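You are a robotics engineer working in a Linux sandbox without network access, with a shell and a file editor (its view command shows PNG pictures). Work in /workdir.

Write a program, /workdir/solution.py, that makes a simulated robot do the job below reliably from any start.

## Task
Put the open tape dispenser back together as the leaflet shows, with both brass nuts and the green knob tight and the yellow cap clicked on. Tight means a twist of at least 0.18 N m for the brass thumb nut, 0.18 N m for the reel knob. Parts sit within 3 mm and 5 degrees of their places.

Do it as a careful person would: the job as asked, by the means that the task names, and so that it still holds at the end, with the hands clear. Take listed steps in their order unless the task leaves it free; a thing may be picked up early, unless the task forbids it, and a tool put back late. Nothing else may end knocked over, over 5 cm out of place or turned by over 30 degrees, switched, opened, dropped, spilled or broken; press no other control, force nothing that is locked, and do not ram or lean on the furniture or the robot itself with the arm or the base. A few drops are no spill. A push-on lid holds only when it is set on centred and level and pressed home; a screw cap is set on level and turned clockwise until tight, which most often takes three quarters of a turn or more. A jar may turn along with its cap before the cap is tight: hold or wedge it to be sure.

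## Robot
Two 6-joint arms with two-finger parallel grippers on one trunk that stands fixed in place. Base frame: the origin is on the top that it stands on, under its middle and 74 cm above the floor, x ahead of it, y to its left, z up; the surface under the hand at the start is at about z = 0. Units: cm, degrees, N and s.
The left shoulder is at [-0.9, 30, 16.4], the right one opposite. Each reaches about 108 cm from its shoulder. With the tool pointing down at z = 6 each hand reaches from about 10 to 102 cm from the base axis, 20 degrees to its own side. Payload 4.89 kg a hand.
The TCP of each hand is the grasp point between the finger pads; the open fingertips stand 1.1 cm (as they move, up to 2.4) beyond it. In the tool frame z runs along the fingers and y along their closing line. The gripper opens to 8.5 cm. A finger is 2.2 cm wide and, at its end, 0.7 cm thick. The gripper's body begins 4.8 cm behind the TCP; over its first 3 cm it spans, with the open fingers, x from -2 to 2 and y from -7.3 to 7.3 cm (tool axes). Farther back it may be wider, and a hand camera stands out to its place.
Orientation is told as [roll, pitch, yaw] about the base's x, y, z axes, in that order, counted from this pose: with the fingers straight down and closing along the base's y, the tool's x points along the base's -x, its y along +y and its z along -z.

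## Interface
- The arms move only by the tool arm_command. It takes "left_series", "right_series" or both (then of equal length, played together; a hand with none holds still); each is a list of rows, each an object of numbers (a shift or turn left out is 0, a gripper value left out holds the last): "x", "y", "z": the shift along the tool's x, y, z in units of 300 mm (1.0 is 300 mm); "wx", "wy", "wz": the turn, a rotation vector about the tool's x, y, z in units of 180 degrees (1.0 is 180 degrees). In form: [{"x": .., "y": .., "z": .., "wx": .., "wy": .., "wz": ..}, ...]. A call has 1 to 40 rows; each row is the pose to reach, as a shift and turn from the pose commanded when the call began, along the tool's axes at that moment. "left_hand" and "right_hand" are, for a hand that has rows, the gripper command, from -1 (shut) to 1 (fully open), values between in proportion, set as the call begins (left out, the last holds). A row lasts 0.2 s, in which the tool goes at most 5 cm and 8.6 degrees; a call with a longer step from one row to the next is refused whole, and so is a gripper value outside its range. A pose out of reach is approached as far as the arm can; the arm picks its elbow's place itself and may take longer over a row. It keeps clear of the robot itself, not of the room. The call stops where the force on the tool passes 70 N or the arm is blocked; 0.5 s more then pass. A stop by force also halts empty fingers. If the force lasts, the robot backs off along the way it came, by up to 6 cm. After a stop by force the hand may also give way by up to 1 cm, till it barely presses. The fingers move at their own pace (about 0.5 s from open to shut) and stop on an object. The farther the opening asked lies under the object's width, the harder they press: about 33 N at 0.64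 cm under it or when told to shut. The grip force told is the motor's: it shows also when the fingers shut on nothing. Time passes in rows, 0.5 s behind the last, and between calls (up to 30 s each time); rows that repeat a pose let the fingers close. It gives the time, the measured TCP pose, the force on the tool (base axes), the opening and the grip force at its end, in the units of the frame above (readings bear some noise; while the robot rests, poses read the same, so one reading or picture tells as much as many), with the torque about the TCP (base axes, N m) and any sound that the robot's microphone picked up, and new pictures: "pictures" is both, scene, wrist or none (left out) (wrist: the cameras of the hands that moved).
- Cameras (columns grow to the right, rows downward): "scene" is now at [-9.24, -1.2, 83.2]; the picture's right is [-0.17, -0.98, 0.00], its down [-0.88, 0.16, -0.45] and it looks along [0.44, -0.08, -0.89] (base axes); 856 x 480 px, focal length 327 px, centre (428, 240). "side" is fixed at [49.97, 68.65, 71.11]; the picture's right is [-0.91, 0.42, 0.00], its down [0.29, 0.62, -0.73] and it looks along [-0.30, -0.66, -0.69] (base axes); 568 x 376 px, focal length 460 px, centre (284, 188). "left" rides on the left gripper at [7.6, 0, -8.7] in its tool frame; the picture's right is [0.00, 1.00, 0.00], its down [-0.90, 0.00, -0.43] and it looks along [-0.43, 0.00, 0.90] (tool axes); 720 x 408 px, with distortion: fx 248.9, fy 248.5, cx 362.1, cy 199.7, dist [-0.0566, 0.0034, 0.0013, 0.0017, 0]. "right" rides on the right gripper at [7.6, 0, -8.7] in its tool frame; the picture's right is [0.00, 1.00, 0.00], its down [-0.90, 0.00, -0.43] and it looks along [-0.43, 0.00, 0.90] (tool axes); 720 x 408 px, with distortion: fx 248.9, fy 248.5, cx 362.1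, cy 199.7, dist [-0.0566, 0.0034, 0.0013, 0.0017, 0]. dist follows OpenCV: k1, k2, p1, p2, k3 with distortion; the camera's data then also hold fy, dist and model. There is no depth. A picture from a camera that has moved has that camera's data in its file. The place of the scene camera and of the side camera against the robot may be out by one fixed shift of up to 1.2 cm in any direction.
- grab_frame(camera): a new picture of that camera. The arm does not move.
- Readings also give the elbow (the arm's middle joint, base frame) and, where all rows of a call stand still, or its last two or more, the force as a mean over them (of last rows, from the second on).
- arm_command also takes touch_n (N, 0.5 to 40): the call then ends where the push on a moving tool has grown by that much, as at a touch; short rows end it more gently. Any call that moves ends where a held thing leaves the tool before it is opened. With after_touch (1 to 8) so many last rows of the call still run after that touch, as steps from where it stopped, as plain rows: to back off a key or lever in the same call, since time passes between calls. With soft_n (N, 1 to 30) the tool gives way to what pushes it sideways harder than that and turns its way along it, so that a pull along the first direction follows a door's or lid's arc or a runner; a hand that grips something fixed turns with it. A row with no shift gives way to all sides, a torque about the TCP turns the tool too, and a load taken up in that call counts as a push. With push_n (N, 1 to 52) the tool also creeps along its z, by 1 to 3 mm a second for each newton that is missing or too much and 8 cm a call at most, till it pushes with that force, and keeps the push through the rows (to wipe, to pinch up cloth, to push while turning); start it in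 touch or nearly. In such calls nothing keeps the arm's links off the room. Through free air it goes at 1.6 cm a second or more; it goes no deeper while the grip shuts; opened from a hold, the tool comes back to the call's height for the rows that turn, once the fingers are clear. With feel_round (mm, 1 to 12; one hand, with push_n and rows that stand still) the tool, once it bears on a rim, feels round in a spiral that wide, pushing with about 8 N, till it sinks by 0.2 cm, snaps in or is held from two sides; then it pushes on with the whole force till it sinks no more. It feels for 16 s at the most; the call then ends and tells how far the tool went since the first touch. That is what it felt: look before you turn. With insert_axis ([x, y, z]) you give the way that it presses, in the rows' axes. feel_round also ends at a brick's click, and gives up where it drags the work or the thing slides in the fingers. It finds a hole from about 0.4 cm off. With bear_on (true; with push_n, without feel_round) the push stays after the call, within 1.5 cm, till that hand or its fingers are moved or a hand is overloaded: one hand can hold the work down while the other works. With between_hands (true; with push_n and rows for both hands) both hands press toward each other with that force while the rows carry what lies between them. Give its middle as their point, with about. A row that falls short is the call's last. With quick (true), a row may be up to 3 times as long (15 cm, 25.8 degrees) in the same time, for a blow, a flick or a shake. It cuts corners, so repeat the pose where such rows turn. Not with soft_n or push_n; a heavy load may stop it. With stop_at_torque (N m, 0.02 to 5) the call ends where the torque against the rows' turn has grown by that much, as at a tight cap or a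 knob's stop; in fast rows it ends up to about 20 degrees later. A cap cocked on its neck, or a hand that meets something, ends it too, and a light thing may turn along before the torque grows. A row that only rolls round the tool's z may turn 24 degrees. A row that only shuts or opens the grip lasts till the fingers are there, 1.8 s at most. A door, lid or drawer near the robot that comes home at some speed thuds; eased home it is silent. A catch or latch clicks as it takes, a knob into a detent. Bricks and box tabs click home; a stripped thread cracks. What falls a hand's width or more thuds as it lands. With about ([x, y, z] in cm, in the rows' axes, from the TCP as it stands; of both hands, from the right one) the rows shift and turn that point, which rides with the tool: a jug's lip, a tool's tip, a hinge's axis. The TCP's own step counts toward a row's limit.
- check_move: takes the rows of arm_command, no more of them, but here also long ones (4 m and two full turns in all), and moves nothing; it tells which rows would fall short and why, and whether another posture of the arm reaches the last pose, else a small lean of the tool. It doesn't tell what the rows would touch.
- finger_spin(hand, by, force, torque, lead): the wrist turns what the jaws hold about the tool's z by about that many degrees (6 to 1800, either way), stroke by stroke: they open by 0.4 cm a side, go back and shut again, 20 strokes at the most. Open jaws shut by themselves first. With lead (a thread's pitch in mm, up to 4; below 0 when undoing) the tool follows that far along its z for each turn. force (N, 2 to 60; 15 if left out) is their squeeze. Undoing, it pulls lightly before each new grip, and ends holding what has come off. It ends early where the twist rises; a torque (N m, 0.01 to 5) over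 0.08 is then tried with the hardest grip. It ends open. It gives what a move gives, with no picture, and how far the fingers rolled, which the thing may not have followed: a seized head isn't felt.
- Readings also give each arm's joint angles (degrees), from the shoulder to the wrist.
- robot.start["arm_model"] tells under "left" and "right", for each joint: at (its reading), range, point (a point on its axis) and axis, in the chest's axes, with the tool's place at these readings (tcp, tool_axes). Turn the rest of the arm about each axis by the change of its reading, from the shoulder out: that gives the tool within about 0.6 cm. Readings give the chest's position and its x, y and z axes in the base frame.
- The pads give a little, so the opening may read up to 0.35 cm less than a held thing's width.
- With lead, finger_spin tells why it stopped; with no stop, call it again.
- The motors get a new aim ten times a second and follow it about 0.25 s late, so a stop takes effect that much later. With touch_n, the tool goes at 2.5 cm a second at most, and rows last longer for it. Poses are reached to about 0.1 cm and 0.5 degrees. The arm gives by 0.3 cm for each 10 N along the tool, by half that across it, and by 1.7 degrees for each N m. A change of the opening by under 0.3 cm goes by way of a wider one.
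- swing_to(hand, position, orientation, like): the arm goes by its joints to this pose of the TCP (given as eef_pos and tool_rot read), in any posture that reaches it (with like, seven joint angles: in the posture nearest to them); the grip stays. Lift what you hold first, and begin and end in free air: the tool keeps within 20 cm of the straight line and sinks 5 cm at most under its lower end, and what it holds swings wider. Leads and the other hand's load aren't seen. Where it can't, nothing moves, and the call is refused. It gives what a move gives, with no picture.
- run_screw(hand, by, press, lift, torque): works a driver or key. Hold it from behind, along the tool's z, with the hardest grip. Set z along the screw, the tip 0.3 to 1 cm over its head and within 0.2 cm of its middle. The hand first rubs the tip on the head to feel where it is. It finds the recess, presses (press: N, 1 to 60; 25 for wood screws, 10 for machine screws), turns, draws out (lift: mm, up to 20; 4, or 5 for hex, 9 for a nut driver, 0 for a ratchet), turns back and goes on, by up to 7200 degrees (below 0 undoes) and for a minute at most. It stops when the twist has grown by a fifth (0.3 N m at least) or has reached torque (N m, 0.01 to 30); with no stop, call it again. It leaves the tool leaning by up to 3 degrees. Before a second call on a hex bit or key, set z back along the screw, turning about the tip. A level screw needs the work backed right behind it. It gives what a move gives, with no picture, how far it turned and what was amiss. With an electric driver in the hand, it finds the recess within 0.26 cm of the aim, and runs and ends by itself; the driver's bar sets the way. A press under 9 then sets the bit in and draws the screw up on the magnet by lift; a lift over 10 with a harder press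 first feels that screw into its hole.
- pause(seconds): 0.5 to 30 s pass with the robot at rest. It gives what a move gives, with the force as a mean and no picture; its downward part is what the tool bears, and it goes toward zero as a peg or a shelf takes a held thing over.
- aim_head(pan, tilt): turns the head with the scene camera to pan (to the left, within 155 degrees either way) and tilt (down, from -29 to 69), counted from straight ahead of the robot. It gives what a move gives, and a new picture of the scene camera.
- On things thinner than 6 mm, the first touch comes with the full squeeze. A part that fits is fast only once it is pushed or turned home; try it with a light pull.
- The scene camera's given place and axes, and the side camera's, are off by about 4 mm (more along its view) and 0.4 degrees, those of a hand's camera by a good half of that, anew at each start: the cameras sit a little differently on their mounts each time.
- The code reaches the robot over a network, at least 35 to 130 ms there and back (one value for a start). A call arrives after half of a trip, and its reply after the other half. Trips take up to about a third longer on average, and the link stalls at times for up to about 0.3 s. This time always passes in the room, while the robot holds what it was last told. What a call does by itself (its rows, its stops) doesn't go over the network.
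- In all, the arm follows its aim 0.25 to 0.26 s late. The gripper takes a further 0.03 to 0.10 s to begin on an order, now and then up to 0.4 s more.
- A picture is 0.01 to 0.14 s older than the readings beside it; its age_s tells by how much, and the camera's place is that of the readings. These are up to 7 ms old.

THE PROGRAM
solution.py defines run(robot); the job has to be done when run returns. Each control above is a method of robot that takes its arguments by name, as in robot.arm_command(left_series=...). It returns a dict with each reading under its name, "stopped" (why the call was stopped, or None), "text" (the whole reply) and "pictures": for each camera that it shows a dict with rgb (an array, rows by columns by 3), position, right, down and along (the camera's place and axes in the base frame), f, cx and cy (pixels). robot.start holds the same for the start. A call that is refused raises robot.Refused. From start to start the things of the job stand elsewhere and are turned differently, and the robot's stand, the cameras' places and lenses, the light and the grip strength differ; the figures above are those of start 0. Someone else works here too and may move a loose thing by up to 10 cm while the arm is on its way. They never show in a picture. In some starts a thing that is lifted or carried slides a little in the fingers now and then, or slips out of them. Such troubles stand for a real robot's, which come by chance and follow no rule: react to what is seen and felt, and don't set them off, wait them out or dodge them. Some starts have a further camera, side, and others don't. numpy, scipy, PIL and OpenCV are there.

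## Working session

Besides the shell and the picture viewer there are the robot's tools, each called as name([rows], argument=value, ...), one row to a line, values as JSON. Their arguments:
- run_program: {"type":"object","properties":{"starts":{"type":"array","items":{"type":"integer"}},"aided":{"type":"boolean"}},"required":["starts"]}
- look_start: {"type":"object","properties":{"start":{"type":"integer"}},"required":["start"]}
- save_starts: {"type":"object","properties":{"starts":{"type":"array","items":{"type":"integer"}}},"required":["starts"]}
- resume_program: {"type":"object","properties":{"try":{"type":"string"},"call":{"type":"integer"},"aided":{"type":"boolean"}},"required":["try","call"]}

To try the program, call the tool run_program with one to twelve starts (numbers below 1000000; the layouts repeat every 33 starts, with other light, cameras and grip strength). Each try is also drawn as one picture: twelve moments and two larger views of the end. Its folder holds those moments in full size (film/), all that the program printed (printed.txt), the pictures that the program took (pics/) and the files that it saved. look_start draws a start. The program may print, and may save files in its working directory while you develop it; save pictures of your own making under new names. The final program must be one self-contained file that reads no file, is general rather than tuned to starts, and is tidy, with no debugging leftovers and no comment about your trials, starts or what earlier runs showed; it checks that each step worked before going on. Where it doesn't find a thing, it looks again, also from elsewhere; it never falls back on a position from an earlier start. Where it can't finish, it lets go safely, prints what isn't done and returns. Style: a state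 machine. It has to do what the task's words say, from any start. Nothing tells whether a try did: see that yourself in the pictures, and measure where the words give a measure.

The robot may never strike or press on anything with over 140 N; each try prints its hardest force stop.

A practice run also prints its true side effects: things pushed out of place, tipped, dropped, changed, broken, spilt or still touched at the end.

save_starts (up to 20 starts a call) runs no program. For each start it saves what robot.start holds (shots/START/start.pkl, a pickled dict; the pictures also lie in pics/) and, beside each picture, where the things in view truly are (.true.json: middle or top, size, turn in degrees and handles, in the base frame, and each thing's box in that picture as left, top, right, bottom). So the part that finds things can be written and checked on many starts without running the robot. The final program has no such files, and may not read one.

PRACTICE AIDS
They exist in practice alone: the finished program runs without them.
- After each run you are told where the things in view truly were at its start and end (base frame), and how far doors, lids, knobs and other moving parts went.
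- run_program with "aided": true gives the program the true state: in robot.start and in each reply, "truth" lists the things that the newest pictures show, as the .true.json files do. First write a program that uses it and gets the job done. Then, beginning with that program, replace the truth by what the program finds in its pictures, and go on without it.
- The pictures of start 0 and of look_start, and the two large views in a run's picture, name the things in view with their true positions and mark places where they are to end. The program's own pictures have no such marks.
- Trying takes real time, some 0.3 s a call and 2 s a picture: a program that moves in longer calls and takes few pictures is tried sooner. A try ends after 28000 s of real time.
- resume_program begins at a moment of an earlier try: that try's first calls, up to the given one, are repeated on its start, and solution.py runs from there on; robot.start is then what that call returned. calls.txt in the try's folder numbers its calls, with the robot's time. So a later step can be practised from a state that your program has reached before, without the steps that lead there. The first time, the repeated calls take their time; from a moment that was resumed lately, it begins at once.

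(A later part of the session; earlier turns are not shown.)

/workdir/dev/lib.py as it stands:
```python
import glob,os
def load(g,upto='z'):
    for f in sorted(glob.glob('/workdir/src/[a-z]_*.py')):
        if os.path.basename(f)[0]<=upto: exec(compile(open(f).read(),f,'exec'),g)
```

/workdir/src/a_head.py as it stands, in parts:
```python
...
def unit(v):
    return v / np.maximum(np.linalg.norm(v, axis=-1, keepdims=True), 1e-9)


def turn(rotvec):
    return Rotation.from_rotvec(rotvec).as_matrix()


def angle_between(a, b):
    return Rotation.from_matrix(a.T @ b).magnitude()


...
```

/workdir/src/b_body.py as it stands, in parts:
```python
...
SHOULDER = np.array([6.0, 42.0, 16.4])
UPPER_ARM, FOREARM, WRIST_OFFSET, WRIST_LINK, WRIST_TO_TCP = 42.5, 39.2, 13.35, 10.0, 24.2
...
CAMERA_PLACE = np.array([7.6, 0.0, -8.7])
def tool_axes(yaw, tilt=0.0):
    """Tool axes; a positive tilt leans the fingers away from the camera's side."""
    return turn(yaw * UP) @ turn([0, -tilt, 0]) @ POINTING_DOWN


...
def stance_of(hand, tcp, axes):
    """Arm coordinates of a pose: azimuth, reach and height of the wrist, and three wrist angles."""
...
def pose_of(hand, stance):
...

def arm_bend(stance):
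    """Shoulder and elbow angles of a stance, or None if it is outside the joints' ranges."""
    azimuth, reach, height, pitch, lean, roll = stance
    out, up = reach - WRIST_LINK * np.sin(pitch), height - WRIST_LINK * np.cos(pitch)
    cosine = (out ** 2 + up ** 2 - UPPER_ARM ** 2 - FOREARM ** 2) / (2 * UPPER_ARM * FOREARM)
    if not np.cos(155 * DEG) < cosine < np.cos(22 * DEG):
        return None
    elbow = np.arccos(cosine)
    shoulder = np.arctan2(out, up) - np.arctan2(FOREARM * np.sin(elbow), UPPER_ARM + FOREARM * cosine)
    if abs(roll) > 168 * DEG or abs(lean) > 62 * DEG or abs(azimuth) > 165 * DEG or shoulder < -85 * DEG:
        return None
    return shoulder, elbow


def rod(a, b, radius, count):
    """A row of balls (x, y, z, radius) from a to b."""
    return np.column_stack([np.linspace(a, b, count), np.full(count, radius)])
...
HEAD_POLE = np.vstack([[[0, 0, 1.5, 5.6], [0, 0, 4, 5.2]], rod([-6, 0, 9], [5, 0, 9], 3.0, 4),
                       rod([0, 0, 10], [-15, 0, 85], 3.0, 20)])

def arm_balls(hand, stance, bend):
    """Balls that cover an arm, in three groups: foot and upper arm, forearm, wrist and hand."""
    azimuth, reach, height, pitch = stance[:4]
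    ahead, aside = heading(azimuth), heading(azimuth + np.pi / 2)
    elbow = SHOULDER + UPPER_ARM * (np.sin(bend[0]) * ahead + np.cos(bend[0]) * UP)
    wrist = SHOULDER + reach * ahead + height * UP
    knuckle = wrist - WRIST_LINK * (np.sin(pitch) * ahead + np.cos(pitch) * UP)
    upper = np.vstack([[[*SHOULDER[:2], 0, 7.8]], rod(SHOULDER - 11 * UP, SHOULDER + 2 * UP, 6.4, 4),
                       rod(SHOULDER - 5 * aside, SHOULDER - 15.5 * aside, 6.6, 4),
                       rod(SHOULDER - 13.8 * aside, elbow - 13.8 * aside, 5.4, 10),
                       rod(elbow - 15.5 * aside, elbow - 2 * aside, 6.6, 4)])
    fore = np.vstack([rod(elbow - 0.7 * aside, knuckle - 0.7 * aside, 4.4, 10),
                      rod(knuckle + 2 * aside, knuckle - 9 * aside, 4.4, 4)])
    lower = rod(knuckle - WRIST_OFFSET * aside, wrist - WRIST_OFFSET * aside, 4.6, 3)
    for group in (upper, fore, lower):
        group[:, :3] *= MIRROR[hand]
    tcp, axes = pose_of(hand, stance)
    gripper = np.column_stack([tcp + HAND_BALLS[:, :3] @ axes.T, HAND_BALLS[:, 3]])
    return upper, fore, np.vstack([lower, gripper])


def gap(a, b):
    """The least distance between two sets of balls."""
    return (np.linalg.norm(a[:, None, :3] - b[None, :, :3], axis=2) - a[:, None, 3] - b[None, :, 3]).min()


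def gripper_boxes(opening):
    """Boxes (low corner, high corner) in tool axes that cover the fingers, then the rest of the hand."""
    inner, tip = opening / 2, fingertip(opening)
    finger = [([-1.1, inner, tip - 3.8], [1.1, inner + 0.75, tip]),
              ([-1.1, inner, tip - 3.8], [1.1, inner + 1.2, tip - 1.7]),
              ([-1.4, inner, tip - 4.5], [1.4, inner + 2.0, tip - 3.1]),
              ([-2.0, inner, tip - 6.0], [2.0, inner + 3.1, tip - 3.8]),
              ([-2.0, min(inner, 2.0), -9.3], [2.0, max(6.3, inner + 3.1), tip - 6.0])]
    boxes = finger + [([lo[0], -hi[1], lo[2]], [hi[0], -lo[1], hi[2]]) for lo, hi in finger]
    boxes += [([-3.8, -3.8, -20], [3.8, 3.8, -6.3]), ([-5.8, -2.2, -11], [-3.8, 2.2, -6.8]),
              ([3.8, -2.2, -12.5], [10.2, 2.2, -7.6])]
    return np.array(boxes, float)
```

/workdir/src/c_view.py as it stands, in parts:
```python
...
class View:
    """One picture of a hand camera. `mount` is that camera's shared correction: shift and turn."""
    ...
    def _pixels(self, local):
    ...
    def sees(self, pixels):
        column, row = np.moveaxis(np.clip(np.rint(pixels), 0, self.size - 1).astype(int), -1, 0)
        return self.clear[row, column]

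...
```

View /workdir/pics/a.png

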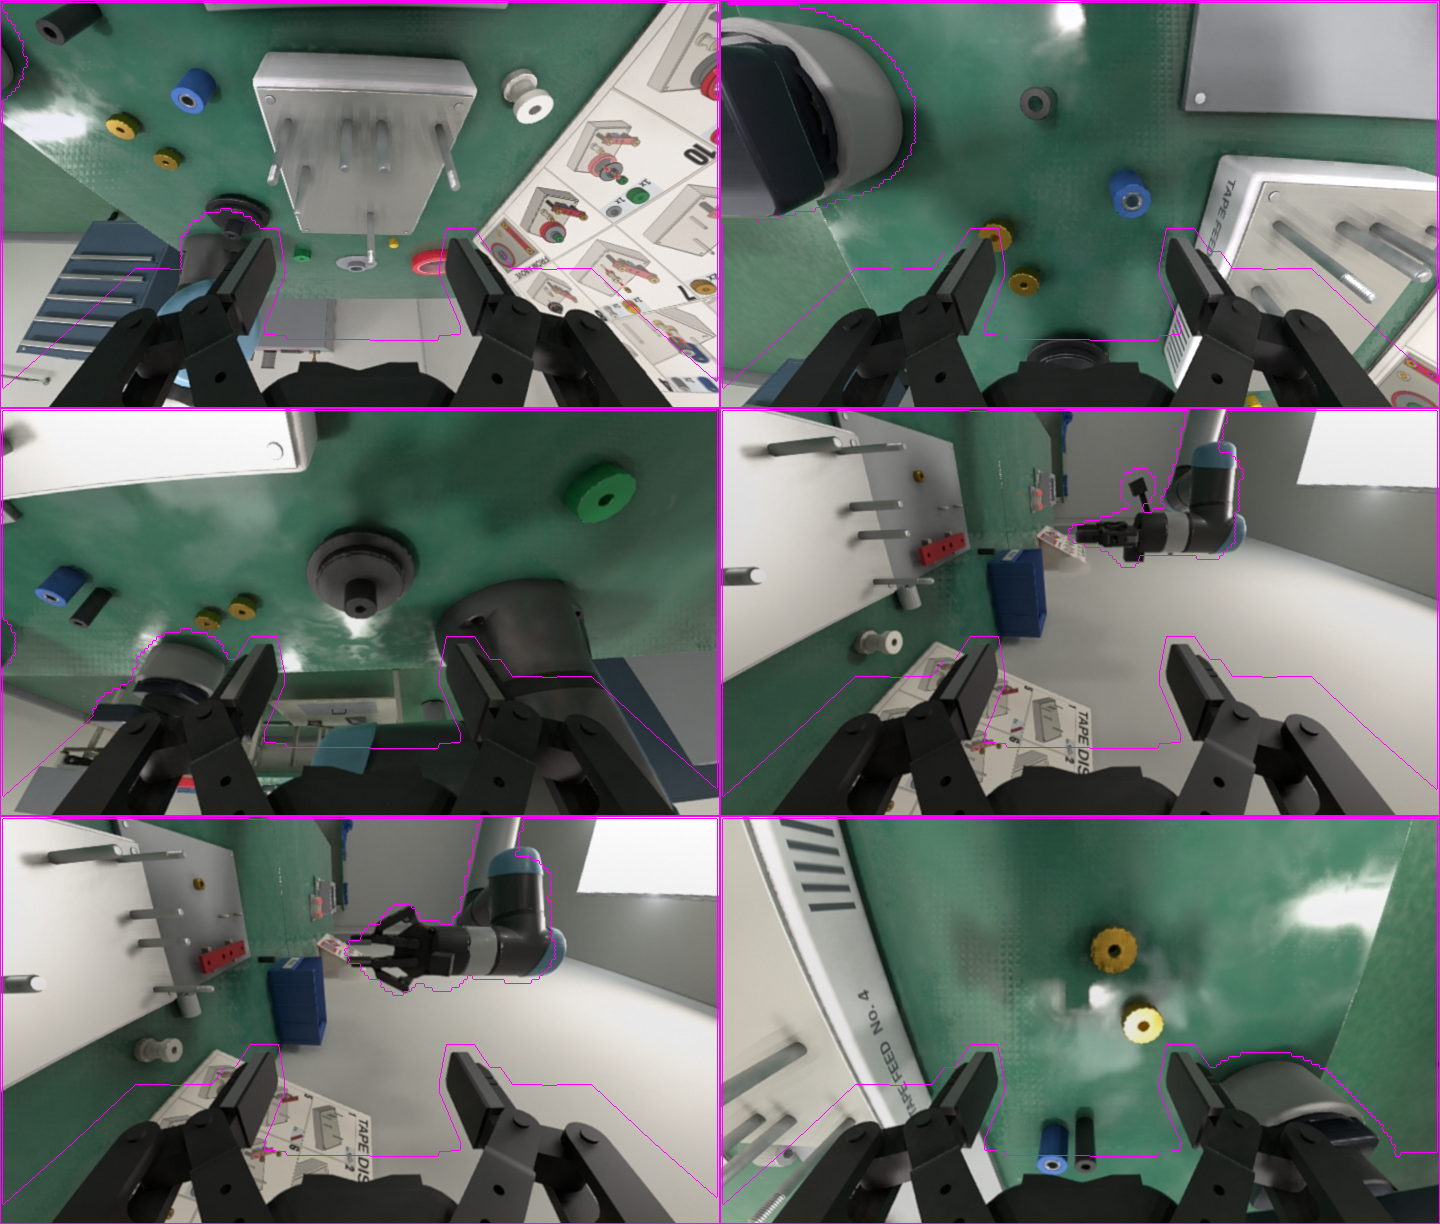

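```bash
cd /workdir; python3 - <<'E'
s=open('src/b_body.py').read()
a=s.index('def arm_bend'); b=s.index('def rod')
s=s[:a]+'''def arm_bend(stance):
    """Shoulder and elbow angles of a stance."""
    _, reach, height, pitch = stance[:4]
    out, up = reach - WRIST_LINK * np.sin(pitch), height - WRIST_LINK * np.cos(pitch)
    cosine = (out ** 2 + up ** 2 - UPPER_ARM ** 2 - FOREARM ** 2) / (2 * UPPER_ARM * FOREARM)
    elbow = np.arccos(np.clip(cosine, -1, 1))
    return np.arctan2(out, up) - np.arctan2(FOREARM * np.sin(elbow), UPPER_ARM + FOREARM * np.cos(elbow)), elbow


def in_range(stance):
    shoulder, elbow = arm_bend(stance)
    return (22 * DEG < elbow < 155 * DEG and shoulder > -85 * DEG and abs(stance[0]) < 165 * DEG
            and abs(stance[4]) < 62 * DEG and abs(stance[5]) < 168 * DEG)


'''+s[b:]
s=s.replace('def arm_balls(hand, stance, bend):','def arm_balls(hand, stance):').replace('''    elbow = SHOULDER + UPPER_ARM * (np.sin(bend[0]) * ahead + np.cos(bend[0]) * UP)''','''    shoulder = arm_bend(stance)[0]
    elbow = SHOULDER + UPPER_ARM * (np.sin(shoulder) * ahead + np.cos(shoulder) * UP)''')
a=s.index('    finger = ['); b=s.index('    boxes = finger')
s=s[:a]+'''    finger = [([-1.1, inner, tip - 3.8], [1.1, inner + 0.75, tip]),
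              ([-1.1, inner, tip - 3.8], [1.1, inner + 1.1, tip - 1.7]),
              ([-1.3, inner, tip - 4.5], [1.3, inner + 1.9, tip - 3.3]),
              ([-1.3, inner, tip - 6.0], [1.3, inner + 3.1, tip - 4.0]),
              ([-2.0, inner, tip - 6.0], [2.0, inner + 1.4, tip - 3.9]),
              ([-2.0, min(inner, 2.0), -9.3], [2.0, max(6.3, inner + 3.1), tip - 6.0])]
'''+s[b:]
open('src/b_body.py','w').write(s)
E
cat > dev/cover.py <<'E'
import sys,pickle,glob; sys.path.insert(0,'/workdir/dev')
import lib; lib.load(globals())
from PIL import Image
np.set_printoptions(suppress=True,precision=2,linewidth=200)
pic=pickle.load(open('shots/0/start.pkl','rb'))['pictures']['left']
v0=View('left',pic,np.zeros(6),0.5,np.array([[0,0,1000,1.]]))
to_camera = np.array([[0, 1, 0], [-0.903, 0, -0.43], [-0.43, 0, 0.903]])
gx,gy=np.meshgrid(np.arange(-3,63,2.),np.arange(-65,66,2.),indexing='ij')
G=np.stack([gx,gy,0*gx+1],-1)
valid=(np.hypot(gx-6,np.abs(gy)-42)>11)&(np.hypot(gx,gy)>8.5)&~((gx<6)&(np.abs(gy)>34))
def cov(a):
    R=tool_axes(a[3]*DEG,a[4]*DEG); p=np.array(a[:3],float)
    q=stance_of('left',p,R)
    if not in_range(q) or p[0]>52 or p[2]<26 or abs(a[4])>30: return None
    U,F,Hn=arm_balls('left',q); A=np.vstack([U,F,Hn]); B=A*[1,-1,1,1]
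    if gap(A,B)<6 or gap(A,HEAD_POLE)<4 or gap(Hn[3:],U)<4: return None
    cam=p+R@CAMERA_PLACE
    loc=(G-cam)@R@to_camera.T
    px=v0._pixels(loc)
    ok=v0.sees(px)&v0.sees(px+12)&v0.sees(px-12)&v0.sees(px+[12,-12])&v0.sees(px-[12,-12])
    S=np.vstack([U,F,B,HEAD_POLE]); off=S[:,:3]-cam; ray=unit(G-cam); al=ray@off.T
    ok&=~((al>0)&(al<np.linalg.norm(G-cam,axis=-1)[...,None])&((off**2).sum(1)-al**2<(S[:,3]+1)**2)).any(-1)
    steep=-ray[...,2]
    w=ok*np.clip(32/np.maximum(loc[...,2],1),0,1)**1.5*np.clip((steep-0.55)/0.25,0,1)
    return w+w[:,::-1]
def score(C,A):
    T=sum(C); Q=[stance_of('left',np.array(a[:3]),tool_axes(a[3]*DEG,a[4]*DEG)) for a in A]
    cost=sum(max(np.linalg.norm(A[i][:3]-A[i+1][:3])/4.8,abs(A[i][3]-A[i+1][3])/8.3) for i in range(len(A)-1))
    return np.exp(-1.3*T[valid]).mean()+0.0004*cost-0.015*min(np.ptp(A[:,3]),180)/180
if __name__=='__main__':
  for seed in range(2):
    rng=np.random.default_rng(seed)
    A=np.array([[40,55,28,90,-20],[42,40,28,60,-20],[48,22,28,0,-20],[35,14,28,-60,-20],[25,14,28,-100,-20.]])
    if seed: A=np.array([[35,58,28,150,-15],[45,45,28,90,-20],[48,22,28,30,-20],[35,14,28,-30,-20],[25,14,28,-90,-20.]])
    C=[cov(a) for a in A]; print([c is not None for c in C]); C=[c if c is not None else 0*gx for c in C]; best=score(C,A)
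    for it in range(4000):
        i=rng.integers(len(A)); B=A.copy(); B[i]=np.round(B[i]+rng.normal(size=5)*[4,4,2,15,6]*rng.choice([.3,1,2])); c=cov(B[i])
        if c is None: continue
        C2=C[:i]+[c]+C[i+1:]; s=score(C2,B)
        if s<best: best,A,C=s,B,C2
    print(best,A.tolist()); T=sum(C)
    for r,vr in zip(T[::-2],valid[::-2]): print(''.join(str(min(9,int(t*2))) if k else '.' for t,k in zip(r[::-1],vr[::-1])))
E
time python3 dev/cover.py
```

```text
[True, True, True, False, False]
0.04493666664258061 [[36.0, 60.0, 26.0, 87.0, -16.0], [46.0, 25.0, 39.0, 15.0, -10.0], [48.0, 18.0, 46.0, -4.0, -23.0], [34.0, 17.0, 36.0, -39.0, -22.0], [28.0, 14.0, 28.0, -93.0, -11.0]]
333343333334333433322222333333333333333333222223334333433333343333
333444444555554633443334444443344443344444433344336455555444444333
334444445555555755554444444444566665444444444455557555555544444433
344444455555555666665544444445566665544444445566666555555554444443
344444555555556666666655555555555555555555556666666655555555444443
224444555555556666666655555555555555555555556666666655555555444422
224445555555556666666655555555544445555555556666666655555555544422
224445555555556666666666655544444444445556666666666655555555544422
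444455555555555555555555577865556655568775555555555555555555554444
334445555555555555555555576655544445556675555555555555555555544433
333345555555555555555565555554444444455555565555555555555555543333
333333455555555544445555555555544445555555555544445555555554333333
23333334........4455555555555555445555555555555544........43333332
2233222..........44455555555555544555555555555444..........2223322
.................3334455555555......5555555544333.................
.................333333443333........333344333333.................
................1113333333332........2333333333111................
[True, True, True, True, False]
0.032152276492890645 [[38.0, 34.0, 27.0, 179.0, -14.0], [49.0, 25.0, 43.0, 28.0, -5.0], [43.0, 11.0, 50.0, 0.0, -23.0], [36.0, 10.0, 46.0, -8.0, -16.0], [33.0, 11.0, 44.0, -16.0, -21.0]]
333344555555433333444443344444444444444443344444333334555555443333
334445555556665554444444444444444444444444444444455566655555544433
344455555555556776566554455554444444455554455665677655555555554443
444555555666666666677765566655554455556665567776666666666555555444
444555556666666666666665566666666666666665566666666666666655555444
445555566666666666667777666577777777775666777766666666666665555544
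445555666666677777777777777777778877777777777777777776666666555544
445556666666755566677777888887667766788888777776665557666666655544
444556666655555666666678887777777777777788876666666555556666655444
344555645555555666666655566666666666666665556666666555555546555443
233344455555556666655555555555555555555555555556666655555554443332
233344445555556455555555555555555555555555555555554655555544443332
22333444........4555555555555555555555555555555554........44433322
2233333..........55555555555555555555555555555555..........3333322
.................4555555555555......5555555555554.................
.................333444444445........544444444333.................
................0113344333322........2233334433110................
real	0m40.753s
user	0m40.772s
sys	0m0.152s
```

```bash
cd /workdir; cat > src/m_rig.py <<'E'
# ---------------------------------------------------------------- driving the arms

ROW_SHIFT, ROW_TURN, ROWS_PER_CALL = 4.7, 8.2 * DEG, 40


class Arm:
    """What is known of one arm: its measured pose, the pose last commanded, and its camera's correction."""

    def __init__(self, hand, reply):
        self.hand, self.mount = hand, np.zeros(6)
        self.read(reply)
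        self.resync()

    def read(self, reply):
        self.tcp = np.array(reply[self.hand + "_eef_pos"], float)
        self.axes = Rotation.from_euler("xyz", reply[self.hand + "_tool_rot"], degrees=True).as_matrix() @ POINTING_DOWN
        self.force = np.array(reply[self.hand + "_force"], float)
        self.torque = np.array(reply[self.hand + "_ft_torque"], float)
        self.opening = reply[self.hand + "_gripper_width"]
        self.grip_force = reply[self.hand + "_grip_force"]

    def resync(self):
        self.aim = (self.tcp.copy(), self.axes.copy())

    @property
    def stance(self):
        return stance_of(self.hand, *self.aim)

    def rows(self, poses):
        tcp, axes = self.aim
        return [dict(zip(("x", "y", "z", "wx", "wy", "wz"),
                         map(float, [*(p - tcp) @ axes / 30, *Rotation.from_matrix(axes.T @ r).as_rotvec() / np.pi])))
                for p, r in poses]


def straight(start, end, shift=ROW_SHIFT):
    """Rows along a straight line from one pose to another."""
    rotvec = Rotation.from_matrix(end[1] @ start[1].T).as_rotvec()
    count = int(np.ceil(max(np.linalg.norm(end[0] - start[0]) / shift, np.linalg.norm(rotvec) / ROW_TURN, 1e-6)))
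    return [(start[0] + (end[0] - start[0]) * k, turn(rotvec * k) @ start[1]) for k in np.arange(1, count + 1) / count]


def sweep(start, end, hand, pace=1.0):
    """Stances, a row apart, that swing the arm round its own foot from one stance to another."""
    shares = np.linspace(0, 1, 13)
    poses = [pose_of(hand, start + (end - start) * k) for k in shares]
    effort = np.cumsum([0] + [max(np.linalg.norm(b[0] - a[0]) / ROW_SHIFT, angle_between(a[1], b[1]) / ROW_TURN, 1e-6)
                              for a, b in zip(poses, poses[1:])]) / pace
    marks = np.linspace(0, effort[-1], int(np.ceil(effort[-1])) + 1)[1:]
    return [start + (end - start) * k for k in np.interp(marks, effort, shares)]


class Rig:
    """The robot's controls, with the bookkeeping of poses."""

    def __init__(self, robot):
        self.robot = robot
        self.arms = {hand: Arm(hand, robot.start) for hand in HANDS}

    def call(self, control, **arguments):
        reply = getattr(self.robot, control)(**arguments)
        for arm in self.arms.values():
            arm.read(reply)
        return reply

    def follow(self, paths, openings=None, **options):
        """Plays rows of poses for one hand or both; the reply's "complete" tells whether all were reached."""
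        length = max(map(len, paths.values()))
        paths = {hand: path + path[-1:] * (length - len(path)) for hand, path in paths.items()}
        grips = {hand + "_hand": float(np.clip(2 * opening / FULL_OPENING - 1, -1, 1))
                 for hand, opening in (openings or {}).items() if opening is not None}
        for first in range(0, length, ROWS_PER_CALL):
            chunk = {hand: path[first:first + ROWS_PER_CALL] for hand, path in paths.items()}
            series = {hand + "_series": self.arms[hand].rows(path) for hand, path in chunk.items()}
            reply = self.call("arm_command", **series, **grips, **options)
            reply["complete"] = not reply["stopped"] and "out of reach" not in reply["text"]
            for hand, path in chunk.items():
                arm = self.arms[hand]
                arm.aim = path[-1]
                if not reply["complete"] or "push_n" in options or np.linalg.norm(arm.tcp - arm.aim[0]) > 0.6:
                    arm.resync()
            if not reply["complete"]:
                break
        return reply

    def balls(self, hand):
        return arm_balls(hand, self.arms[hand].stance)

    def look(self, hand):
        picture = self.robot.grab_frame(camera=hand)["pictures"][hand]
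        other = HANDS[1 - HANDS.index(hand)]
        in_the_way = np.vstack([HEAD_POLE, *self.balls(hand)[:2], *self.balls(other)])
        return View(hand, picture, self.arms[hand].mount, self.arms[hand].opening, in_the_way)


E
cat > dev/rec.py <<'E'
# ---- development recorder
import pickle, time, json
np.set_printoptions(suppress=True,precision=3,linewidth=200)
_look=Rig.look; _n=[0]; T0=time.time()
def look(self,hand):
    box={}
    g=self.robot.grab_frame
    class P:
        def grab_frame(s,camera):
            box['r']=g(camera=camera); return box['r']
    rob=self.robot; self.robot=P()
    v=_look(self,hand); self.robot=rob
    r=box['r']; p=dict(r['pictures'][hand]); p['rgb']=cv2.imencode('.png',p['rgb'])[1]
    pickle.dump(dict(hand=hand,pic=p,truth=r.get('truth'),mount=self.arms[hand].mount.copy(),arms={h:(a.tcp,a.axes,a.opening,a.aim) for h,a in self.arms.items()},t=getattr(self,'t',0)),open('v%03d.pkl'%_n[0],'wb'))
    print('view',_n[0],hand); v.n=_n[0]; _n[0]+=1
    return v
Rig.look=look
_call=Rig.call; _c=[0]
def call(self,control,**a):
    t=time.time(); r=_call(self,control,**a); self.t=r['time']
    hs=[h for h in HANDS if h+'_series' in a] or [a.get('hand','left')]
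    opt={k:(round(v,2) if isinstance(v,float) else v) for k,v in a.items() if not k.endswith('_series')}
    extra=[l for l in r['text'].split('\n') if not l.startswith(('time','left_','right_','chest','head','truth')) and 'allow a turn' not in l]
    for h in hs:
        A=self.arms[h]
        print('  %.1f [%.0f %.1f] %s %s n=%d %s -> %s %s F%s T%s w%.2f g%.0f %s'%(r['time'],time.time()-T0,time.time()-t,control[:6],h[0],len(a.get(h+'_series',[])),opt,A.tcp,r[h+'_tool_rot'],A.force,A.torque,A.opening,A.grip_force,extra or ''))
    return r
Rig.call=call
E
cat > dev/t4.py <<'E'
SURVEY=[(28,14,28,-93,-11),(34,17,32,-42,-22),(47,25,33,15,-12),(38,58,27,88,-16),(38,38,27,150,-14)]
def run(robot):
    rig=Rig(robot)
    for x,y,z,yaw,tilt in SURVEY:
        paths={}
        for h in HANDS:
            s=MIRROR[h][1]
            q=stance_of(h,np.array([x,y*s,z]),tool_axes(yaw*s*DEG,tilt*DEG))
            P=[pose_of(h,k) for k in sweep(rig.arms[h].stance,q,h)]
            paths[h]=P+P[-1:]*2
        rig.follow(paths,{h:0.3 for h in HANDS})
        for h in HANDS: rig.look(h)
    print('real',time.time()-T0)
    if abs(robot.start['left_eef_pos'][0]-56.08)<0.05:
        h='left'; A=rig.arms[h]
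        goal=(np.array([42,12,10.]),tool_axes(0))
        rig.follow({h:[pose_of(h,k) for k in sweep(A.stance,stance_of(h,goal[0]+10*UP,goal[1]),h,2)]},quick=True)
        rig.follow({h:straight(A.aim,goal)})
        for i in range(8):
            rig.look(h)
            rig.follow({h:[(goal[0]+UP*0.5,goal[1]),goal,goal]})
E
cat > dev/build.sh <<'E'
#!/bin/bash
# usage: build.sh [extra files]
cd /workdir; cat src/[a-z]_*.py "$@" > solution.py; python3 -m py_compile solution.py && wc -l solution.py
E
chmod +x dev/build.sh; dev/build.sh dev/rec.py dev/t4.py
```

```text
373 solution.py
```

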